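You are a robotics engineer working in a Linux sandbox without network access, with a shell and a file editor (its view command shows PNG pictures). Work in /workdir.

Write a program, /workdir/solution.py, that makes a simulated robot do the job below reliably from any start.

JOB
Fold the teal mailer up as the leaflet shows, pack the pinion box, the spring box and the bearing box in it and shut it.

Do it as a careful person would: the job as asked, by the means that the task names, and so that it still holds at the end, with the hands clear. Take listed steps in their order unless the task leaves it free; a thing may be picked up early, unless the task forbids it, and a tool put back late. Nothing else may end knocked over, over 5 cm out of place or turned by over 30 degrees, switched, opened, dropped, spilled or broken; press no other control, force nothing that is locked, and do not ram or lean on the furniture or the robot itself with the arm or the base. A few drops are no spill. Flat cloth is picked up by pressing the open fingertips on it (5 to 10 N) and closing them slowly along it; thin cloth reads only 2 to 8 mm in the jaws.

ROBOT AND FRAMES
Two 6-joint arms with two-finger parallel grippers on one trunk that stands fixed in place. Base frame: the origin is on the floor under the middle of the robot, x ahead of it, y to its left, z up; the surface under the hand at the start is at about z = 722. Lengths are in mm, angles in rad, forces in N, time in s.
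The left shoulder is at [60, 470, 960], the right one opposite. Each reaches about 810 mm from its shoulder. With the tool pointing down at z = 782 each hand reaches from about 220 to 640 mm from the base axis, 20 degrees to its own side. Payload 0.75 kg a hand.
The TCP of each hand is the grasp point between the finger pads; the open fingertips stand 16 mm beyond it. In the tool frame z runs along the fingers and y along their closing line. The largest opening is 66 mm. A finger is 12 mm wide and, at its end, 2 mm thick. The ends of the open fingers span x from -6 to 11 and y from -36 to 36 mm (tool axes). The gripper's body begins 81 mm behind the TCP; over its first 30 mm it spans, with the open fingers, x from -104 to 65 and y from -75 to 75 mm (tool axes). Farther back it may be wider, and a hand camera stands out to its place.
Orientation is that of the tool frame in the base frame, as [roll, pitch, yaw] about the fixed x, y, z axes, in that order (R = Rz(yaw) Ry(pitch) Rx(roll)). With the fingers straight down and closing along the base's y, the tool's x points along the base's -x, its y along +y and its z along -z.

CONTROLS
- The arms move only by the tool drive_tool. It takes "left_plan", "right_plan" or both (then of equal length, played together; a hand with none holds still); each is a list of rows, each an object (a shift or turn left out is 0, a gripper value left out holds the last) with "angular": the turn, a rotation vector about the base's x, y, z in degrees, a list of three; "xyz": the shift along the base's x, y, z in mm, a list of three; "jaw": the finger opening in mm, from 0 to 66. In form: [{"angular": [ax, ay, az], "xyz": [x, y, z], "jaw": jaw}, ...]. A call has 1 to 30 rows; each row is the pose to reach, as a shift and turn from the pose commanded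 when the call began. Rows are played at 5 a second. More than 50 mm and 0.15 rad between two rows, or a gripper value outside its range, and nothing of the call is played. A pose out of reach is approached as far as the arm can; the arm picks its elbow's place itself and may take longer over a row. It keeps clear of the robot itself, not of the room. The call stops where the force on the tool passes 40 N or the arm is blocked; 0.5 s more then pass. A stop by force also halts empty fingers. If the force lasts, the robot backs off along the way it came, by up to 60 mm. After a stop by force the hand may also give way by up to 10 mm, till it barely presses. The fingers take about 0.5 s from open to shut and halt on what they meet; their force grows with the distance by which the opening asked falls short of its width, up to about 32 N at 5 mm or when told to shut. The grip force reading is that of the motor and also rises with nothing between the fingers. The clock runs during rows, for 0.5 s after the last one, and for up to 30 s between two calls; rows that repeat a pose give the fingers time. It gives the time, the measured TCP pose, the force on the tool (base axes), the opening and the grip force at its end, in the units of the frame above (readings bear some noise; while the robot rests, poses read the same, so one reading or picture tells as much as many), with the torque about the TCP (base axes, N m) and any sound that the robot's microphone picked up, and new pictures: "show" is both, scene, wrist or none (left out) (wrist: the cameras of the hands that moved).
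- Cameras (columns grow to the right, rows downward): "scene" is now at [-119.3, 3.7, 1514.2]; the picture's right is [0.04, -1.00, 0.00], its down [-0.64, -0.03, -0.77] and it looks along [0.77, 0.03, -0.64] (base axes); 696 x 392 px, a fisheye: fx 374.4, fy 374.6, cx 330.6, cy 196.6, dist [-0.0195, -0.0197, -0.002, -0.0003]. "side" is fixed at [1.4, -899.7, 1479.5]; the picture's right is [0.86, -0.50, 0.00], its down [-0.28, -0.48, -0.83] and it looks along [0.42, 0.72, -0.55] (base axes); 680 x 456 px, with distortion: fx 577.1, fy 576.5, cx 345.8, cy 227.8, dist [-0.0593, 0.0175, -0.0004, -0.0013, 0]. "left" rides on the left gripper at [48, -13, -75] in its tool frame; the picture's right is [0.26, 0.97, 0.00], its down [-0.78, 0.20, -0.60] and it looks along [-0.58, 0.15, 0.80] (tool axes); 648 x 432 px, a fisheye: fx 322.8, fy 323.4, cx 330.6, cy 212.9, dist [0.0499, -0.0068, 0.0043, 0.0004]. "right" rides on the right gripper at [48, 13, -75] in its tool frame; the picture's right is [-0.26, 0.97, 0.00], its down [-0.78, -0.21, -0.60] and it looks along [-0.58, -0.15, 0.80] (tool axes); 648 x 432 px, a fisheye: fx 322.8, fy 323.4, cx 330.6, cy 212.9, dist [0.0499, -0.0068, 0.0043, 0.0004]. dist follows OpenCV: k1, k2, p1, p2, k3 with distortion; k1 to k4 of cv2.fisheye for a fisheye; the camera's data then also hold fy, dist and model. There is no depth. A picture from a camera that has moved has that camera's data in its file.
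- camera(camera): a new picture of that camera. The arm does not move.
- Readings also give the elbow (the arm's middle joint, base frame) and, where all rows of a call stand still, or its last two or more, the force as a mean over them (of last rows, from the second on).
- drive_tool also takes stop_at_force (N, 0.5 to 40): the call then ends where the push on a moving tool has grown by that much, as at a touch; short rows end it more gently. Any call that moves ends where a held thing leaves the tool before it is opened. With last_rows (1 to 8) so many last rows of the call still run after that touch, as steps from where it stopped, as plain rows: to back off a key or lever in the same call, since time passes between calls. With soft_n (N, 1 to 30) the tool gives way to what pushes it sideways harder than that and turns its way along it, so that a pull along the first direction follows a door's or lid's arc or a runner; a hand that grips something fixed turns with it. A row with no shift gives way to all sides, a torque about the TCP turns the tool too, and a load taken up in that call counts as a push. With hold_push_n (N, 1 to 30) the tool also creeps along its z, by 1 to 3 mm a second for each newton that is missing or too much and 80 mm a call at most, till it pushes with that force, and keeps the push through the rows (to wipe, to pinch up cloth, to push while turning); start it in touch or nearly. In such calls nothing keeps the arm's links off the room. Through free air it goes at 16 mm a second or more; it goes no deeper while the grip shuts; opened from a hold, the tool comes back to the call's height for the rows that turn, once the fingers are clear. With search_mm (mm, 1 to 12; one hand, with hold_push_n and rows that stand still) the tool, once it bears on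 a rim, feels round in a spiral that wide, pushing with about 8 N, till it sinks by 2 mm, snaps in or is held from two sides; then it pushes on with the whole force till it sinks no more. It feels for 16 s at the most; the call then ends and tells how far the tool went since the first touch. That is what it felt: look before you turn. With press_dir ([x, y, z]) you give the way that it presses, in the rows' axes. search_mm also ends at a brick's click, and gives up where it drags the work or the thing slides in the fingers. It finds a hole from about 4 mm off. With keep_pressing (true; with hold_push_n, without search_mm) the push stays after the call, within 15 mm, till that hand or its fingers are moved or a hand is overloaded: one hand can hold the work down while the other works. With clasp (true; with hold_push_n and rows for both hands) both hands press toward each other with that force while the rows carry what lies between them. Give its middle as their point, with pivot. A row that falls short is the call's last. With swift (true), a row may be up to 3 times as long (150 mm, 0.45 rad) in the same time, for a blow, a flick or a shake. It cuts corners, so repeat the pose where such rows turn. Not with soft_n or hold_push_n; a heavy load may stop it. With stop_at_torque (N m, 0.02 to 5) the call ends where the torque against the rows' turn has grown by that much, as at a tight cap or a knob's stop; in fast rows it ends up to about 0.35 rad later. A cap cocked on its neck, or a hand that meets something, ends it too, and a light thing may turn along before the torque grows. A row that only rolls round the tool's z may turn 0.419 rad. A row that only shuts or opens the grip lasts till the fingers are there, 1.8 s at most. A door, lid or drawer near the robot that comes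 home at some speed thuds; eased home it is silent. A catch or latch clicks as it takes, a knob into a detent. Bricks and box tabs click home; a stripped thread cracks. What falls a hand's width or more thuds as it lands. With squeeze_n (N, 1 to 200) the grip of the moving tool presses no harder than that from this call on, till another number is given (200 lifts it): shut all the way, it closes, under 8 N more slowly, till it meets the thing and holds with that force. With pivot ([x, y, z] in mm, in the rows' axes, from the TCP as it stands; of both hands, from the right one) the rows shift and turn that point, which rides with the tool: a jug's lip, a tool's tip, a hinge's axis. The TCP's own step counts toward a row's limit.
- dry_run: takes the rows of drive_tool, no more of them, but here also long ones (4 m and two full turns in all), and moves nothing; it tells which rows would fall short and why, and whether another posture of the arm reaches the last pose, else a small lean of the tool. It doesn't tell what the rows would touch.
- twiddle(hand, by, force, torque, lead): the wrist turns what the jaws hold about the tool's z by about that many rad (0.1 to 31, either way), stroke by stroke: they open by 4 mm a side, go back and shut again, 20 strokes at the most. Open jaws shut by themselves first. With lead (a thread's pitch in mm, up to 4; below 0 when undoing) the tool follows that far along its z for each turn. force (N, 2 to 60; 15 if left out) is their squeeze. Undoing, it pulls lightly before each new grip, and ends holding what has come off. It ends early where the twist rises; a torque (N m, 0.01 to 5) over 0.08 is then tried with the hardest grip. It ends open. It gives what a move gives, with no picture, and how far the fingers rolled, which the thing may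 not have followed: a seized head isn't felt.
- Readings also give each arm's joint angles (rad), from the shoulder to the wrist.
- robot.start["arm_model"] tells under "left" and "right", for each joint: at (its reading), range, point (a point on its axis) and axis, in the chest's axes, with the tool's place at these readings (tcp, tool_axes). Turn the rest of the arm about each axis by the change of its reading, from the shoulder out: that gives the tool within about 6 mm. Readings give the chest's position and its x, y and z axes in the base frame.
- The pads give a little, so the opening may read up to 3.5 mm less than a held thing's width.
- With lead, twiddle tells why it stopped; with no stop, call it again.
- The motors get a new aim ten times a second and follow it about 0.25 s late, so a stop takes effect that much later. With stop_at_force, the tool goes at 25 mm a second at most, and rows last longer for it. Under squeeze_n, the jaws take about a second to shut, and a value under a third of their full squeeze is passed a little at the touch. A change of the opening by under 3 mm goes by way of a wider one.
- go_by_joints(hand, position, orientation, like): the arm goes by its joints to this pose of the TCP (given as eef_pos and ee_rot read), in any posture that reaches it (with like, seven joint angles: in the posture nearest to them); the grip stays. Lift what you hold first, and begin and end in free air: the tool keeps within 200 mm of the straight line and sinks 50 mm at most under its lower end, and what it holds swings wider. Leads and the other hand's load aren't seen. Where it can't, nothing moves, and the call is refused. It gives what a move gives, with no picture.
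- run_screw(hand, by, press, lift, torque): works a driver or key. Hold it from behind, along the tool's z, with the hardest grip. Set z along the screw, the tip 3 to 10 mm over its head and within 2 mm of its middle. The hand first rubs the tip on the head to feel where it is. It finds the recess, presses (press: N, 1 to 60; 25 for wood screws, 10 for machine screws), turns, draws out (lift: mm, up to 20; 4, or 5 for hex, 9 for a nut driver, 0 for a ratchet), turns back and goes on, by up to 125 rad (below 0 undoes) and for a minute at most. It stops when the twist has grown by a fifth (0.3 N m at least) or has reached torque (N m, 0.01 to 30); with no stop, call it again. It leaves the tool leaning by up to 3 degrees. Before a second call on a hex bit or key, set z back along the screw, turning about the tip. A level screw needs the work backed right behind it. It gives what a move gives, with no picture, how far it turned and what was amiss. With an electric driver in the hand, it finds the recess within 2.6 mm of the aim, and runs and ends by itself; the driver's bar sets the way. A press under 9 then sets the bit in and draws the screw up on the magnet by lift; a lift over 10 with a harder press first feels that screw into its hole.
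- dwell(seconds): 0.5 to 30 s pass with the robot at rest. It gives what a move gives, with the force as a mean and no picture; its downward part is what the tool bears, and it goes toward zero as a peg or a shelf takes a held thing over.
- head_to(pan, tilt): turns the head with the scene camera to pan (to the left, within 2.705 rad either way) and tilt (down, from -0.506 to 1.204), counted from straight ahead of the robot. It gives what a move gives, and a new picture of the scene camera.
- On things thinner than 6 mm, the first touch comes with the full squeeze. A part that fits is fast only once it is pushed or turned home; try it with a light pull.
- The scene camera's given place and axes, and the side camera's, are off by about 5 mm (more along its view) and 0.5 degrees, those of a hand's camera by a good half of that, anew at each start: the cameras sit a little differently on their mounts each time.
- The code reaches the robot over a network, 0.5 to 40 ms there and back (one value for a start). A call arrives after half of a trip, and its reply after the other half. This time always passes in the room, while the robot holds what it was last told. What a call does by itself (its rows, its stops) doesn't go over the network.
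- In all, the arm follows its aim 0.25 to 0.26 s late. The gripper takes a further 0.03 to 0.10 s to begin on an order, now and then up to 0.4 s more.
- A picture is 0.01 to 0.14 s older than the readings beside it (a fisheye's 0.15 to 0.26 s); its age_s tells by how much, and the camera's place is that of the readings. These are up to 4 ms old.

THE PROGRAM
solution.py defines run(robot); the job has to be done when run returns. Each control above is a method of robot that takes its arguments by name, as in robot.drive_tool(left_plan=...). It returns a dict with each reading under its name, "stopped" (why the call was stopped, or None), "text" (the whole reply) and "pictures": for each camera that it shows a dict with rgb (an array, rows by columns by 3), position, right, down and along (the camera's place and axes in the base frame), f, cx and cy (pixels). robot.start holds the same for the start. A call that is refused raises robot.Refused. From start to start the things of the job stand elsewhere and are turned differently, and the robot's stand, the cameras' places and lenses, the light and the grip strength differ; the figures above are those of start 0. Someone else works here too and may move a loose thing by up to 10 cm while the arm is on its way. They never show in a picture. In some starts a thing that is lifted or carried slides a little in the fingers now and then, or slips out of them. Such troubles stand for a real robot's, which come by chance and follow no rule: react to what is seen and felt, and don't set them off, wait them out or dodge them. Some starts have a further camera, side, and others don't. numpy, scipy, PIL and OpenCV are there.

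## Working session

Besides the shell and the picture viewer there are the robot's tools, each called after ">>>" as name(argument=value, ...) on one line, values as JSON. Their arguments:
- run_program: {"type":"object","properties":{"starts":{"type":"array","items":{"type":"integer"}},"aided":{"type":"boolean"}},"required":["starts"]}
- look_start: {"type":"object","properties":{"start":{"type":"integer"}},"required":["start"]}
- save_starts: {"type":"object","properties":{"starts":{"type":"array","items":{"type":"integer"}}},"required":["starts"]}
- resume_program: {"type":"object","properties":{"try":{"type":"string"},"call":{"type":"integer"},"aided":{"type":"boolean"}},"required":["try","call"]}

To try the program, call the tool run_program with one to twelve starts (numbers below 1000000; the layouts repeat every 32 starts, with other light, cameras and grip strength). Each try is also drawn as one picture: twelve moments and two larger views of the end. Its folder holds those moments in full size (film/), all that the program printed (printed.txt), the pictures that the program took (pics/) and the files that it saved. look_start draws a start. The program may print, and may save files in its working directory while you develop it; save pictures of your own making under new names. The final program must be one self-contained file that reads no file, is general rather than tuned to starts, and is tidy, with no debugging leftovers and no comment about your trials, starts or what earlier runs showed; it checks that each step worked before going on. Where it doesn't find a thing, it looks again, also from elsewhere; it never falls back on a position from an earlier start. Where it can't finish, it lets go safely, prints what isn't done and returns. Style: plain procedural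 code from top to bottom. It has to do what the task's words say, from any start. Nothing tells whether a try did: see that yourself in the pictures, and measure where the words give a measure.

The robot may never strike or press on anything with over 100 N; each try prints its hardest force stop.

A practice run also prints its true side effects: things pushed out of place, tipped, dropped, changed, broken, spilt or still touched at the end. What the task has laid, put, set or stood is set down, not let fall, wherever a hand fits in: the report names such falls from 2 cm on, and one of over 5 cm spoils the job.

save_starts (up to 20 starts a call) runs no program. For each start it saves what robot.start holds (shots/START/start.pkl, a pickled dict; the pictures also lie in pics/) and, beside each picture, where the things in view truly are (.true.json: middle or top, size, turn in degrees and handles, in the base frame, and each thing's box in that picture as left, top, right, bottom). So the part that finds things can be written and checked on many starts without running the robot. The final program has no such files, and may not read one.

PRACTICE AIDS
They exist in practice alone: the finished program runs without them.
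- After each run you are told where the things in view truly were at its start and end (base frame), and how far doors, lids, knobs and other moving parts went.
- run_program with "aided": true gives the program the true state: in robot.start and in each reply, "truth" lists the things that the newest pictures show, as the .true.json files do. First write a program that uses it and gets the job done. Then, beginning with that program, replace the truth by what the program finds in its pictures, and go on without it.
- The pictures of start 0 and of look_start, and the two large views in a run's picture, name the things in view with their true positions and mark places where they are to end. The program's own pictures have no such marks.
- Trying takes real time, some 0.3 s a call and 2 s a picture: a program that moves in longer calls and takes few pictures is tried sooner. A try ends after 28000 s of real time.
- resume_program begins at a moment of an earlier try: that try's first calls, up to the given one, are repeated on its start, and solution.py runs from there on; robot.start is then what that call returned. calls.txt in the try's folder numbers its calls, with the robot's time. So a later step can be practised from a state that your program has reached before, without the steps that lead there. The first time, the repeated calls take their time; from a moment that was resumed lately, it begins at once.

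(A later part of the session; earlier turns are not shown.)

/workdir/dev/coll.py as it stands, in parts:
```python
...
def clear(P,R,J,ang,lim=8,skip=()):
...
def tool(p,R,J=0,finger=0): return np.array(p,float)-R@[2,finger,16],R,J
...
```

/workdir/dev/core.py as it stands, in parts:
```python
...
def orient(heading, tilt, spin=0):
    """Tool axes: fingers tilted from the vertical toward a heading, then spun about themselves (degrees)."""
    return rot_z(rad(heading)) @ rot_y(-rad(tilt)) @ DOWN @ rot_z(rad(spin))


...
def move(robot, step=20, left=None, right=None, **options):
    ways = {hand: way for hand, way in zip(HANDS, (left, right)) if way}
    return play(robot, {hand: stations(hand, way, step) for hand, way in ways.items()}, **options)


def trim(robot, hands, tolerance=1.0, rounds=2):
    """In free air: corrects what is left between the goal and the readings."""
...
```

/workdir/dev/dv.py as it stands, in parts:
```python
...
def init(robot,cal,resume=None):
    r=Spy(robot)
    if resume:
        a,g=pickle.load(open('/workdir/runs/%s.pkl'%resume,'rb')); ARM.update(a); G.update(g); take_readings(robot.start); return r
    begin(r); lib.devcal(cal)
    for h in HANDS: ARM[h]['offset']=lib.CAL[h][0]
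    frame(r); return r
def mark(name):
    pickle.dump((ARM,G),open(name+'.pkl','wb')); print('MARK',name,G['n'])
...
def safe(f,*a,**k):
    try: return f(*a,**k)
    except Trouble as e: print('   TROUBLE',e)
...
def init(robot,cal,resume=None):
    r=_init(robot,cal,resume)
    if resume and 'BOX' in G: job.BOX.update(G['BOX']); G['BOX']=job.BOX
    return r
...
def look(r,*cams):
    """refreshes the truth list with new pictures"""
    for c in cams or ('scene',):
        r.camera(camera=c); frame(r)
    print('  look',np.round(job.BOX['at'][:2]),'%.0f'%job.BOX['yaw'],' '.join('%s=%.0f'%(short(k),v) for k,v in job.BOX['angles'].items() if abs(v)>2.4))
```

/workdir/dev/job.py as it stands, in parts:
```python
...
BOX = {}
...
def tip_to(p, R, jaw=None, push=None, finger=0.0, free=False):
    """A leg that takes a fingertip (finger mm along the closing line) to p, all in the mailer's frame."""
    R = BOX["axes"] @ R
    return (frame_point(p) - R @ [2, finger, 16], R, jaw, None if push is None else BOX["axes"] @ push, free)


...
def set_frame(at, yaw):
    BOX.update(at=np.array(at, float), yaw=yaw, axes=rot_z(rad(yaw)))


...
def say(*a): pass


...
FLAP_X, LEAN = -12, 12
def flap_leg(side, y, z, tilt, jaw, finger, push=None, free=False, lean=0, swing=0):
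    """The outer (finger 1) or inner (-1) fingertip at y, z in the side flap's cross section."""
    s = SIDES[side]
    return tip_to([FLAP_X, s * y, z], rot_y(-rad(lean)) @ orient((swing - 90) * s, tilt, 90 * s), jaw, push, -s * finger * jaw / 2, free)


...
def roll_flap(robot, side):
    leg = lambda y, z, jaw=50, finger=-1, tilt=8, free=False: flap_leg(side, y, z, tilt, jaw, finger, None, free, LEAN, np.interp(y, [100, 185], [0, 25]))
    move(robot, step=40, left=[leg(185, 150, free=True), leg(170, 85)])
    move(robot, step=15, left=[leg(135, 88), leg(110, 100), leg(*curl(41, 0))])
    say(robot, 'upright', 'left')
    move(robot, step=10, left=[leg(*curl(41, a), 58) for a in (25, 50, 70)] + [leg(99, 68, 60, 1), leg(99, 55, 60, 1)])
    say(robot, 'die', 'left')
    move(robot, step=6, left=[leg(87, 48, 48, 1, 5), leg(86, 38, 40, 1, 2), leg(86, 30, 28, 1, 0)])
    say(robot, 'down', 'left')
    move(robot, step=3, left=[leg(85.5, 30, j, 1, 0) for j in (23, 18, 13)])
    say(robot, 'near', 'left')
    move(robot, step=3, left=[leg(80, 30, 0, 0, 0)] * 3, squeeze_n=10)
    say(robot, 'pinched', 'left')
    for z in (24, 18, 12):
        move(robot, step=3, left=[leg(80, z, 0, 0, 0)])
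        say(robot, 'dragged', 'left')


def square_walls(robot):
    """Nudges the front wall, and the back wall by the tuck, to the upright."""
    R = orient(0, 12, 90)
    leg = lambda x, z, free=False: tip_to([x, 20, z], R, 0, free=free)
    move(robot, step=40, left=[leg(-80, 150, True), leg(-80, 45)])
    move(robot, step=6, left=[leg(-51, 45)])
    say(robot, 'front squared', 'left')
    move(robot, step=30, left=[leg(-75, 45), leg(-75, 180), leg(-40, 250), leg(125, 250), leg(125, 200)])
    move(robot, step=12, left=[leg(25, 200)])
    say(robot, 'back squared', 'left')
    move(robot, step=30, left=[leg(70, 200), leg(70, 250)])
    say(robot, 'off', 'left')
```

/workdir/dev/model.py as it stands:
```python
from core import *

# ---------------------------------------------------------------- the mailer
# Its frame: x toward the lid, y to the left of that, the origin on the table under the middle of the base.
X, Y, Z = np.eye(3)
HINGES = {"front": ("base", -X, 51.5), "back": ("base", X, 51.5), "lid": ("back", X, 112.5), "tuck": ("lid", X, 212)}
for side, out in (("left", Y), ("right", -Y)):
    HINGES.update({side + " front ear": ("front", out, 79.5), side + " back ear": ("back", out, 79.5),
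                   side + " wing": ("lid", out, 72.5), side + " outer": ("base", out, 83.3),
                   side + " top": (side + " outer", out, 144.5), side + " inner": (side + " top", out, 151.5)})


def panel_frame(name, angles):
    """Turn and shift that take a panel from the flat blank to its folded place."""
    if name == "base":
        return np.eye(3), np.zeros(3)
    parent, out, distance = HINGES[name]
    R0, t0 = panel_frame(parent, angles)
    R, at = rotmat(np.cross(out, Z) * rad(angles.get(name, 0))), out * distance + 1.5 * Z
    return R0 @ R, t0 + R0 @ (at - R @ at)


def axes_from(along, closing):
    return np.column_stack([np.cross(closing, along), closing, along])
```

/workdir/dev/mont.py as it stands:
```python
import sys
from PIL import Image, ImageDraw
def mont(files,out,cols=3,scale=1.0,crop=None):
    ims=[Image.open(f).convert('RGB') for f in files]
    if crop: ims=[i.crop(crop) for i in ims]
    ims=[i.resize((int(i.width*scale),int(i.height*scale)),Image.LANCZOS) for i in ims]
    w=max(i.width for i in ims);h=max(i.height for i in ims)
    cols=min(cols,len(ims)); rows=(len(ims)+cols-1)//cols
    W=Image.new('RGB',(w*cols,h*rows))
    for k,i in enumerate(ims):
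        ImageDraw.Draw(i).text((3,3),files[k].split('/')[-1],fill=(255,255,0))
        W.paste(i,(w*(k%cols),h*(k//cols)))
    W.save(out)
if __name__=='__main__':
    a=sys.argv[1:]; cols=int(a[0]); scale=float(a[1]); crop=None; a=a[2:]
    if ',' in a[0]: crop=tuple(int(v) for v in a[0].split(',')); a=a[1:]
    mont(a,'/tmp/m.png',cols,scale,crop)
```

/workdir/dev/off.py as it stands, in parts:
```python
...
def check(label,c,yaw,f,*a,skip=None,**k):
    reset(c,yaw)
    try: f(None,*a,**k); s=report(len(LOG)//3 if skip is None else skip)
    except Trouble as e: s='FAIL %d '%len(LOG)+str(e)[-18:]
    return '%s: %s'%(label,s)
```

>>> resume_program(try="038_start7", call=92, aided=true)

```text
start 7: the program ran to its end; ended at 235 s after 27 calls; force stops 0; side effects: mailer is still touched; picture: runs/040_start7/film.png
truly, at the start (base frame, mm): teal mailer middle [361.0, 133.0, 723.0], turned -87.0 degrees; pinion box middle [329.0, -163.0, 734.0], turned -90.0 degrees; teal mailer inside top [365.0, 134.0, 725.0], turned -87.0 degrees; spring box middle [409.0, -164.0, 734.0], turned -90.0 degrees; bearing box middle [487.0, -165.0, 734.0], turned -90.0 degrees; order tray middle [409.0, -164.0, 728.0], turned -90.0 degrees; teal mailer right inner wall middle [372.0, -47.0, 723.0], turned to -0.0 degrees (shut 90.0, open 0.0); green club t-shirt middle [417.0, -344.0, 748.0], its own corners (two of the hem, then the upper outer ends) [[523.0, -395.0, 724.0], [429.0, -300.0, 724.0], [426.0, -331.0, 728.0], [461.0, -433.0, 723.0]], the middle of its top edge [351.0, -328.0, 726.0], 22% lying open; teal mailer right wall top middle [370.0, -14.0, 723.0], turned to -0.0 degrees (shut 90.0, open 0.0); teal mailer right outer wall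 middle [368.0, 20.0, 723.0], turned to -0.0 degrees (shut 90.0, open 0.0); teal mailer front wall middle [280.0, 129.0, 723.0], turned to 0.0 degrees (shut 90.0, open 0.0); teal mailer right back ear middle [448.0, 36.0, 723.0], turned to 0.0 degrees (shut 90.0, open 0.0); teal mailer right front ear middle [287.0, 27.0, 723.0], turned to -0.0 degrees (shut 90.0, open 0.0); teal mailer left front ear middle [275.0, 231.0, 723.0], turned to -0.0 degrees (shut 90.0, open 0.0); teal mailer back wall middle [443.0, 138.0, 723.0], turned to -0.0 degrees (shut 90.0, open 0.0); teal mailer left outer wall middle [355.0, 247.0, 723.0], turned to -0.0 degrees (shut 90.0, open 0.0)
truly, at the end (base frame, mm): teal mailer middle [370.0, 136.0, 723.0], turned -93.0 degrees; pinion box middle [329.0, -163.0, 734.0], turned -90.0 degrees; teal mailer inside top [374.0, 136.0, 725.0], turned -93.0 degrees; spring box middle [409.0, -164.0, 734.0], turned -90.0 degrees; bearing box middle [487.0, -165.0, 734.0], turned -90.0 degrees; teal mailer left wall top middle [374.0, 216.0, 785.0], turned to 76.3 degrees (shut 90.0, open 0.0); teal mailer right outer wall middle [364.0, 22.0, 724.0], turned to 0.2 degrees (shut 90.0, open 0.0); teal mailer left lid wing middle [431.0, 227.0, 834.0], turned to 1.0 degrees (shut 90.0, open 0.0); teal mailer right back ear middle [429.0, 34.0, 752.0], turned to -31.4 degrees (shut 90.0, open 0.0); teal mailer back wall middle [423.0, 133.0, 754.0], turned to 86.5 degrees (shut 90.0, open 0.0); teal mailer right front ear middle [298.0, 41.0, 752.0], turned to -35.9 degrees (shut 90.0, open 0.0); teal mailer front wall middle [317.0, 139.0, 754.0], turned to 87.0 degrees (shut 90.0, open 0.0); teal mailer left inner wall middle [374.0, 212.0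, 756.0], turned to 102.8 degrees (shut 90.0, open 0.0); teal mailer left outer wall middle [374.0, 219.0, 754.0], turned to 89.7 degrees (shut 90.0, open 0.0); teal mailer left front ear middle [343.0, 218.0, 754.0], turned to 89.4 degrees (shut 90.0, open 0.0); teal mailer right wall top middle [362.0, -12.0, 724.0], turned to 0.5 degrees (shut 90.0, open 0.0)
truly, parts that move: teal mailer right inner wall turns from 90 (shut) to 0 (open) degrees: -0 at the start, -0 to -0 on the way, -0 at the end; teal mailer right wall top turns from 90 (shut) to 0 (open) degrees: -0 at the start, -0 to 0.6 on the way, 0.5 at the end; teal mailer right outer wall turns from 90 (shut) to 0 (open) degrees: -0 at the start, -0 to 0.2 on the way, 0.2 at the end; teal mailer front wall turns from 90 (shut) to 0 (open) degrees: 0 at the start, 0 to 92.7 on the way, 87 at the end; teal mailer right back ear turns from 90 (shut) to 0 (open) degrees: 0 at the start, -31.5 to 0 on the way, -31.4 at the end; teal mailer right front ear turns from 90 (shut) to 0 (open) degrees: -0 at the start, -36.3 to -0 on the way, -35.9 at the end; teal mailer left front ear turns from 90 (shut) to 0 (open) degrees: -0 at the start, -39.8 to 140.3 on the way, 89.4 at the end; teal mailer back wall turns from 90 (shut) to 0 (open) degrees: -0 at the start, -0 to 92.7 on the way, 86.5 at the end
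  look [369. 134.] -3 LBE=76 RFE=-36 front=79 back=79 RBE=-31 LI=22 RW=-21 LFE=72
front squared [-54.5  20.6  45.6] F [-7  7  5] j0 FW=93 LFE=88 RBE=-31 RFE=-36 BW=79 LOW=40 LBE=76 RLW=-21 box(1,1,0) 
back squared [ 26.1  23.1 203.9] F [10 -8  0] j0 TF=2 RBE=-31 BW=93 RFE=-36 FW=89 lid=9 RLW=-21 box(1,1,0) 
off [ 67.   23.1 253.4] F [ 0 -1 -5] j0 RBE=-31 BW=89 RFE=-36 FW=89 RLW=-21 LBE=84 box(1,1,0) 
  look [370. 135.] -3 LBE=84 RFE=-36 front=89 back=89 RBE=-31 LI=22 RW=-21 LFE=72
MARK a 103
upright [-13.2 112.4 106.9] F [-5  6  1] j50 LIW=24 LWT=26 RBE=-31 BW=87 RFE=-36 FW=87 LOW=68 LFE=87 box(-0,1,0) 
die [-11.5  69.5  62.5] F [2 0 4] j60 LIW=47 LWT=55 LFE=88 LOW=82 LBE=88 RBE=-31 BW=86 RFE=-36 FW=87 box(-0,1,0) 
down [-10.5  72.1  34. ] F [-4  5  5] j28 LIW=50 LWT=98 LFE=89 LOW=90 LBE=89 RBE=-31 BW=86 RFE=-36 FW=87 box(-0,1,0) 
near [-10.1  77.4  33.7] F [ 7 -7 -6] j18 LWT=91 LIW=73 LFE=89 LOW=89 LBE=89 RBE=-31 BW=86 RFE=-36 FW=87 box(-0,1,0) 
pinched [-10.7  77.6  33.8] F [ 3 -4 -8] j18 LWT=90 LIW=74 LFE=89 LOW=89 LBE=89 RBE=-31 BW=86 RFE=-36 FW=87 box(-0,1,0) 
dragged [-10.6  77.3  32.7] F [-7  4 19] j18 LIW=75 LWT=89 LFE=89 LOW=89 LBE=89 RBE=-31 BW=86 RFE=-36 FW=87 box(-0,1,0) 
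dragged [-9.4 76.7 27.1] F [-5  3 18] j19 LIW=75 LOW=89 LFE=89 LWT=89 LBE=89 RBE=-31 BW=86 RFE=-36 FW=87 box(-0,1,0) 
dragged [-7.4 76.  21.6] F [-5  3 17] j21 LIW=77 LOW=89 LFE=89 LWT=88 LBE=89 RBE=-31 BW=86 RFE=-36 FW=87 box(-0,1,0) 
  look [370. 136.] -3 LBE=89 RFE=-36 front=87 LO=89 LT=88 back=86 RBE=-31 LI=77 RW=-21 LFE=89
MARK d 114
hard [-7.2 80.4 20.5] F [-1  0 13] j8 LIW=108 LOW=90 LFE=90 LWT=73 LBE=90 RBE=-31 BW=86 RFE=-36 FW=87 box(0,0,0) 
  look [370. 136.] -3 LBE=89 RFE=-36 front=87 LO=90 LT=76 back=86 RBE=-31 LI=103 RW=-21 LFE=89
MARK e 119
```

```bash
cd /workdir; python3 dev/mont.py 3 0.9 $(ls runs/040_start7/pics/*.png | tail -3); cat > solution.py <<'EOF'
import sys; sys.path.insert(0,'/workdir/dev')
from dv import *
from job import *
from dv import say
def run(robot):
    r=init(robot,7,'040_start7/d'); h='left'
    a=move(r,step=3,left=[flap_leg('left',80,22,0,0,0,lean=12)]*3,squeeze_n=200); say(r,'hard',h); print(a['text'][:1500]); print([k for k in a])
    for z in (16,10,4):
        safe(move,r,step=3,left=[flap_leg('left',80,z,0,0,0,lean=12)]); say(r,'drag',h); print([l for l in r.last['text'].split('\n') if 'lick' in l or 'ound' in l])
    move(r,step=20,left=[flap_leg('left',80,20,0,40,0,lean=12)]*2+[flap_leg('left',80,100,0,40,0,lean=12)],squeeze_n=200); look(r,'side')
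    move(r,step=10,left=[flap_leg('left',78.5,100,0,0,0,lean=12),flap_leg('left',78.5,70,0,0,0,lean=12)]); trim(r,[h])
    for f in (5,12,20,28):
        move(r,step=3,left=[flap_leg('left',78.5,64,0,0,0,[0,0,-f],lean=12)]*2); say(r,'press %d'%f,h); print([l for l in r.last['text'].split('\n') if 'lick' in l or 'ound' in l])
    move(r,step=10,left=[flap_leg('left',78.5,100,0,0,0,lean=12)]); look(r,'side','left'); mark('e')
EOF
```

```text
(no output)
```

View /tmp/m.png

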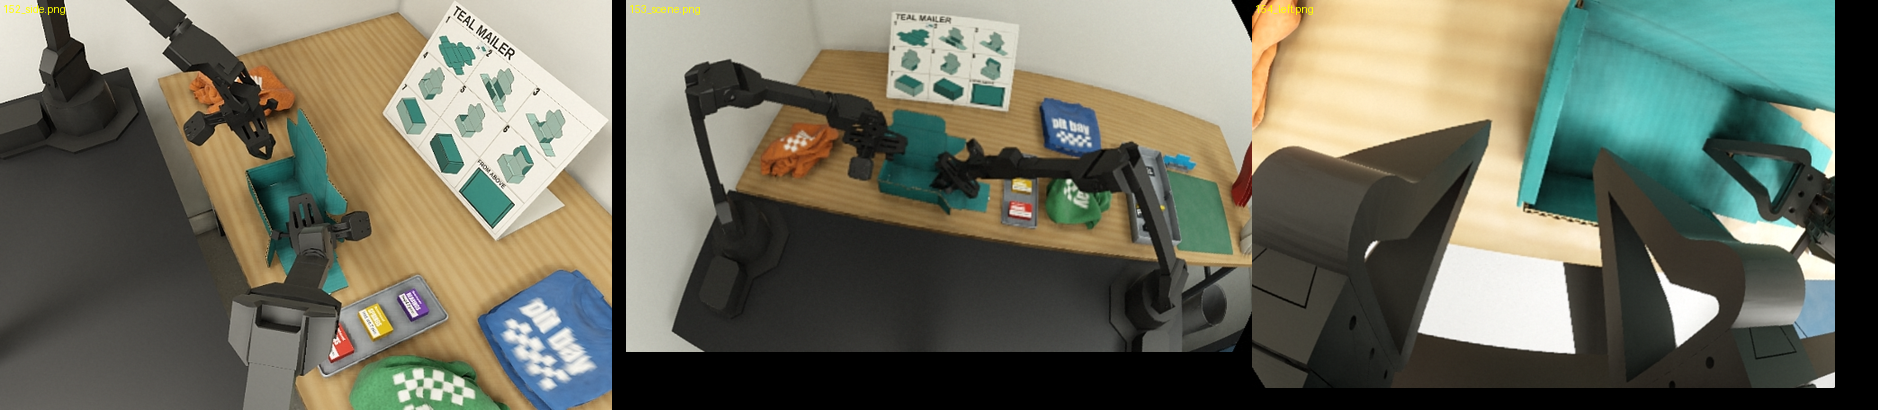

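>>> resume_program(try="040_start7", call=114, aided=true)

```text
start 7: the program ran to its end; ended at 246 s after 15 calls; force stops 1, the hardest at 40 N; side effects: mailer is still touched; picture: runs/041_start7/film.png
truly, at the start (base frame, mm): teal mailer middle [361.0, 133.0, 723.0], turned -87.0 degrees; pinion box middle [329.0, -163.0, 734.0], turned -90.0 degrees; teal mailer inside top [365.0, 134.0, 725.0], turned -87.0 degrees; spring box middle [409.0, -164.0, 734.0], turned -90.0 degrees; bearing box middle [487.0, -165.0, 734.0], turned -90.0 degrees; order tray middle [409.0, -164.0, 728.0], turned -90.0 degrees; teal mailer right inner wall middle [372.0, -47.0, 723.0], turned to -0.0 degrees (shut 90.0, open 0.0); green club t-shirt middle [417.0, -344.0, 748.0], its own corners (two of the hem, then the upper outer ends) [[523.0, -395.0, 724.0], [429.0, -300.0, 724.0], [426.0, -331.0, 728.0], [461.0, -433.0, 723.0]], the middle of its top edge [351.0, -328.0, 726.0], 22% lying open; teal mailer right wall top middle [370.0, -14.0, 723.0], turned to -0.0 degrees (shut 90.0, open 0.0); teal mailer right outer wall middle [368.0, 20.0, 723.0], turned to -0.0 degrees (shut 90.0, open 0.0); teal mailer front wall middle [280.0, 129.0, 723.0], turned to 0.0 degrees (shut 90.0, open 0.0); teal mailer right back ear middle [448.0, 36.0, 723.0], turned to 0.0 degrees (shut 90.0, open 0.0); teal mailer right front ear middle [287.0, 27.0, 723.0], turned to -0.0 degrees (shut 90.0, open 0.0); teal mailer left front ear middle [275.0, 231.0, 723.0], turned to -0.0 degrees (shut 90.0, open 0.0); teal mailer back wall middle [443.0, 138.0, 723.0], turned to -0.0 degrees (shut 90.0, open 0.0); teal mailer left outer wall middle [355.0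, 247.0, 723.0], turned to -0.0 degrees (shut 90.0, open 0.0)
truly, at the end (base frame, mm): teal mailer middle [369.0, 137.0, 723.0], turned -92.0 degrees; pinion box middle [329.0, -163.0, 734.0], turned -90.0 degrees; teal mailer inside top [373.0, 137.0, 725.0], turned -92.0 degrees; spring box middle [409.0, -164.0, 734.0], turned -90.0 degrees; bearing box middle [487.0, -165.0, 734.0], turned -90.0 degrees; teal mailer left wall top middle [371.0, 217.0, 784.0], turned to 94.4 degrees (shut 90.0, open 0.0); teal mailer right outer wall middle [364.0, 23.0, 724.0], turned to 0.1 degrees (shut 90.0, open 0.0); teal mailer left lid wing middle [429.0, 229.0, 834.0], turned to 1.0 degrees (shut 90.0, open 0.0); teal mailer right back ear middle [430.0, 36.0, 752.0], turned to -31.4 degrees (shut 90.0, open 0.0); teal mailer back wall middle [422.0, 135.0, 754.0], turned to 86.5 degrees (shut 90.0, open 0.0); teal mailer right front ear middle [299.0, 41.0, 752.0], turned to -35.9 degrees (shut 90.0, open 0.0); teal mailer front wall middle [315.0, 139.0, 754.0], turned to 87.0 degrees (shut 90.0, open 0.0); teal mailer left inner wall middle [371.0, 214.0, 754.0], turned to 84.9 degrees (shut 90.0, open 0.0); teal mailer left outer wall middle [372.0, 221.0, 754.0], turned to 89.5 degrees (shut 90.0, open 0.0); teal mailer left front ear middle [341.0, 218.0, 754.0], turned to 89.4 degrees (shut 90.0, open 0.0); teal mailer right wall top middle [363.0, -11.0, 724.0], turned to 0.5 degrees (shut 90.0, open 0.0)
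truly, parts that move: teal mailer right inner wall turns from 90 (shut) to 0 (open) degrees: -0 at the start, -0 to -0 on the way, -0 at the end; teal mailer right wall top turns from 90 (shut) to 0 (open) degrees: -0 at the start, -0 to 0.5 on the way, 0.5 at the end; teal mailer right outer wall turns from 90 (shut) to 0 (open) degrees: -0 at the start, -0 to 0.2 on the way, 0.1 at the end; teal mailer front wall turns from 90 (shut) to 0 (open) degrees: 0 at the start, 0 to 92.7 on the way, 87 at the end; teal mailer right back ear turns from 90 (shut) to 0 (open) degrees: 0 at the start, -31.4 to 0 on the way, -31.4 at the end; teal mailer right front ear turns from 90 (shut) to 0 (open) degrees: -0 at the start, -36.1 to -0 on the way, -35.9 at the end; teal mailer left front ear turns from 90 (shut) to 0 (open) degrees: -0 at the start, -0 to 90 on the way, 89.4 at the end; teal mailer back wall turns from 90 (shut) to 0 (open) degrees: -0 at the start, -0 to 92.7 on the way, 86.5 at the end
n force: [8.22, -7.91, -6.24]
left_ft_torque: [-0.17, -0.33, 0.0]
left_gripper_width: 8.0
left_grasp_force: 29.0
left_joint angles: [0.773, 0.463, 0.0, 2.075, -0.305, 0.447, -2.082]
left_elbow: [194.0, 339.1, 1201.9]
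right_eef_pos: [371.6, 77.6, 735.2]
right_ee_rot: [2.346, 0.054, 3.023]
right_ft_force: [-1.4, -3.3, 23.2]
right_mean force: [-1.79, -4.07, 22.99]
right_ft_torque: [0.2, 0.13, -0.05]
right_gripper_width: 0.0
right_grasp_force: 22.5
right_joint angles: [0.956, 0.965, 0.0, 1.367, 1.377, 0.318, -0.194]
right_elbow: [222.0, -241.1, 1082.1]
left joints allow a turn about the tool's z of: [0.873, -5.061]
chest position: [0.1, -0.1, 960.2]
chest axes: [[1.0, 0.0, 0.0002], [0.0, 1.0, 0.0001], [-0.0002, -0.0001, 1.0]]
head pan, tilt: [0.199, 0.949]
['stopped', 'text', 'clock', 'left_eef_pos', 'left_ee_rot', 'left_ft_force', 'left_mean force', 'left_ft_torque', 'left_gripper_width', 'left_grasp_force', 'left_joint angles', 'left_elbow', 'right_eef_pos', 'right_ee_rot', 'right_ft_force', 'right_mean force', 'right_ft_torque', 'right_gripper_width', 'right_grasp_force', 'right_joint angles', 'right_elbow', "left joints allow a turn about the tool's z of", 'chest position', 'chest axes', 'head pan, tilt', 'truth', 'pictures']
drag [-9.6 80.8 22.1] F [-3  1 17] j8 LIW=109 LOW=90 LFE=90 LWT=71 LBE=90 RBE=-31 BW=86 RFE=-36 FW=87 box(-1,1,1) 
[]
drag [-9.3 80.7 22. ] F [-12   8  30] j8 LIW=109 LOW=90 LFE=90 LWT=71 LBE=90 RBE=-31 BW=86 RFE=-36 FW=87 box(-1,1,1) 
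[]
   SOUND heard: click
   TROUBLE stopped in row 2 (left hand): the force on the tool passed its limit at 40 N (the readings are from after the stop); the commanded pose is now the measured one
drag [-8.8 80.5 20.9] F [ 0 -1  0] j8 LIW=100 LOW=90 LFE=90 LWT=80 LBE=90 RBE=-31 BW=86 RFE=-36 FW=87 box(-1,1,1) 
['heard: click']
  look [369. 137.] -2 LBE=89 RFE=-36 front=87 LO=90 LT=80 back=86 RBE=-31 LI=99 RW=-21 LFE=89
press 5 [-12.7  78.1  65.5] F [ 1  0 14] j0 LWT=89 LFE=90 LIW=90 LOW=90 LBE=90 RBE=-31 BW=86 RFE=-36 FW=87 box(0,0,0) 
[]
press 12 [-12.6  78.1  64.9] F [-1  1 22] j0 LWT=94 LFE=90 LIW=85 LOW=90 LBE=90 RBE=-31 BW=86 RFE=-36 FW=87 box(0,0,0) 
[]
press 20 [-12.8  78.2  64.8] F [-5  5 26] j0 LWT=94 LFE=90 LIW=85 LOW=90 LBE=90 RBE=-31 BW=86 RFE=-36 FW=87 box(0,0,0) 
[]
press 28 [-12.7  78.   64.6] F [ 0 -1 35] j0 LWT=94 LFE=90 LIW=85 LOW=90 LBE=90 RBE=-31 BW=86 RFE=-36 FW=87 box(0,0,0) 
[]
  look [369. 137.] -2 LBE=89 RFE=-36 front=87 LO=90 LT=94 back=86 RBE=-31 LI=85 RW=-21 LFE=89
MARK e 129
```

```bash
cd /workdir
python3 - <<'EOF'
s=open('dev/job.py').read()
i=s.index("    move(robot, step=3, left=[leg(80, 30, 0, 0, 0)] * 3, squeeze_n=10)"); j=s.index("def square_walls")
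s=s[:i]+'''    move(robot, step=3, left=[leg(80, 30, 0, 0, 0)] * 3, squeeze_n=200)
    say(robot, 'pinched', 'left')
    move(robot, step=2, left=[leg(80, 30, 0, 0, 0)] * 3 + [leg(80, 14, 0, 0, 0)], squeeze_n=10)
    say(robot, 'dragged', 'left')
    move(robot, step=8, left=[leg(80, 24, 30, 0, 0)] * 2 + [leg(80, 80, 30, 0, 0), leg(78.5, 72, 0, 0, 0)], squeeze_n=200)
    trim(robot, ["left"])
    move(robot, step=3, left=[flap_leg(side, 78.5, 64, 0, 0, 0, -9 * Z, lean=LEAN)] * 2)
    say(robot, 'seated', 'left')
    move(robot, step=15, left=[leg(80, 85, 0, 0, 0)])


def turn_round(robot, goal, yaw, middle):
    """Takes the mailer by its finished left wall and slides it round, counterclockwise."""
    leg = lambda z, jaw, free=False: flap_leg("left", 80, z, 0, jaw, 0, None, free, LEAN)
    move(robot, step=20, left=[leg(90, 40, True), leg(35, 40), leg(35, 0), leg(35, 0)])
    start, yaw0, way = BOX["at"], BOX["yaw"], []
    for t in np.arange(1, 25) / 24:
        place = [np.interp(t, [0, 0.35, 0.65, 1], v) for v in zip(start, middle, middle, goal)]
        set_frame([*place, start[2]], yaw0 + (yaw - yaw0) * t)
        way.append(leg(37, 0))
    move(robot, step=14, left=way)
    say(robot, 'turned', 'left')
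    move(robot, step=20, left=[leg(35, 0), leg(35, 40), leg(35, 40), leg(110, 40)])


def hold_by_wall(robot, force=26):
    """The right hand lays its shut fingers across the finished wall and presses."""
    R, p = orient(-90, 62, 90), np.array([-12, 60, 65.0])
    move(robot, step=40, right=[tip_to(p + [0, 30, 50], R, 0, free=True), tip_to(p + 8 * Z, R)])
    move(robot, step=5, right=[tip_to(p, R), tip_to(p, R, push=-force * Z)])
    BOX["hold"] = p, R


'''+s[j:]
s=s.replace('''    move(robot, step=3, left=[leg(85.5, 30, j, 1, 0) for j in (23, 18, 13)])
    say(robot, 'near', 'left')
''','''    move(robot, step=3, left=[leg(85.5, 30, j, 1, 0) for j in (23, 18, 13)])
''')
open('dev/job.py','w').write(s)
EOF
cat > /tmp/t.py <<'EOF'
import sys; sys.path.insert(0,'/workdir/dev')
from off import *; from coll import *; import job
from job import *
print(orient(-90,62,90)[:,0])
for c in ((390,110),(390,200)): print(check('turn',c,-3,turn_round,(392,110),177,(360,c[1]+10),skip=12))
for c in ((390,100),(390,150)): print(check('hold',c,177,hold_by_wall,skip=12))
A={'front':87,'back':87,'left outer':90,'left top':90,'left inner':90,'left front ear':90,'left back ear':90}
print(fmt(clear(*tool([-12,60,65],orient(-90,62,90)),A,12)))
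A.update({'right front ear':-36,'right back ear':-32,'right wing':-20})
for t in (0,20,38):
  print(fmt(clear(*tool([-25,-151.5+2,3],orient(90,-t,-90),60,-30),A,12,('right inner','right top','right outer'))), orient(90,-t,-90)[:,0])
EOF
python3 /tmp/t.py
```

```text
[ 1.  0. -0.]
turn: lim0.10 q5 0.57 tab121 deck11 dq0.11
turn: lim0.10 q5 0.42 tab121 deck11 dq0.12
hold: lim0.38 q5 0.68 tab43 deck133 dq0.12
hold: lim0.29 q5 0.60 tab43 deck133 dq0.12
cam/left wing=-1 fin-/left top=1 fin-/left inner=1 fin-/left outer=1 tip-/left top=2 tip-/left inner=2 fin-/left front ear=7 fin+/left top=8 fin+/left inner=8 tip+/left top=8 tip+/left inner=8 tip-/left outer=9 tip-/left front ear=10 fin+/left outer=11
 [ 1. -0.  0.]
fin-/right front ear=12 [ 1. -0.  0.]
fin-/front=-2 fin-/right front ear=-1 rail/front=4 rail/right front ear=7 cam/lid=11 cam/right wing=12 [ 1. -0.  0.]
```

```bash
cd /workdir; ls; ls dev; cat solution.py
```

```text
dev
pics
runs
shots
solution.py
start0
__pycache__
blank.png
cal1.pkl
calposes.py
coll.py
core.py
dv.py
flat.py
job.py
kin.py
lib.py
model.py
mont.py
off.py
util.py
import sys; sys.path.insert(0,'/workdir/dev')
from dv import *
from job import *
from dv import say
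def run(robot):
    r=init(robot,7,'040_start7/d'); h='left'
    a=move(r,step=3,left=[flap_leg('left',80,22,0,0,0,lean=12)]*3,squeeze_n=200); say(r,'hard',h); print(a['text'][:1500]); print([k for k in a])
    for z in (16,10,4):
        safe(move,r,step=3,left=[flap_leg('left',80,z,0,0,0,lean=12)]); say(r,'drag',h); print([l for l in r.last['text'].split('\n') if 'lick' in l or 'ound' in l])
    move(r,step=20,left=[flap_leg('left',80,20,0,40,0,lean=12)]*2+[flap_leg('left',80,100,0,40,0,lean=12)],squeeze_n=200); look(r,'side')
    move(r,step=10,left=[flap_leg('left',78.5,100,0,0,0,lean=12),flap_leg('left',78.5,70,0,0,0,lean=12)]); trim(r,[h])
    for f in (5,12,20,28):
        move(r,step=3,left=[flap_leg('left',78.5,64,0,0,0,[0,0,-f],lean=12)]*2); say(r,'press %d'%f,h); print([l for l in r.last['text'].split('\n') if 'lick' in l or 'ound' in l])
    move(r,step=10,left=[flap_leg('left',78.5,100,0,0,0,lean=12)]); look(r,'side','left'); mark('e')
```

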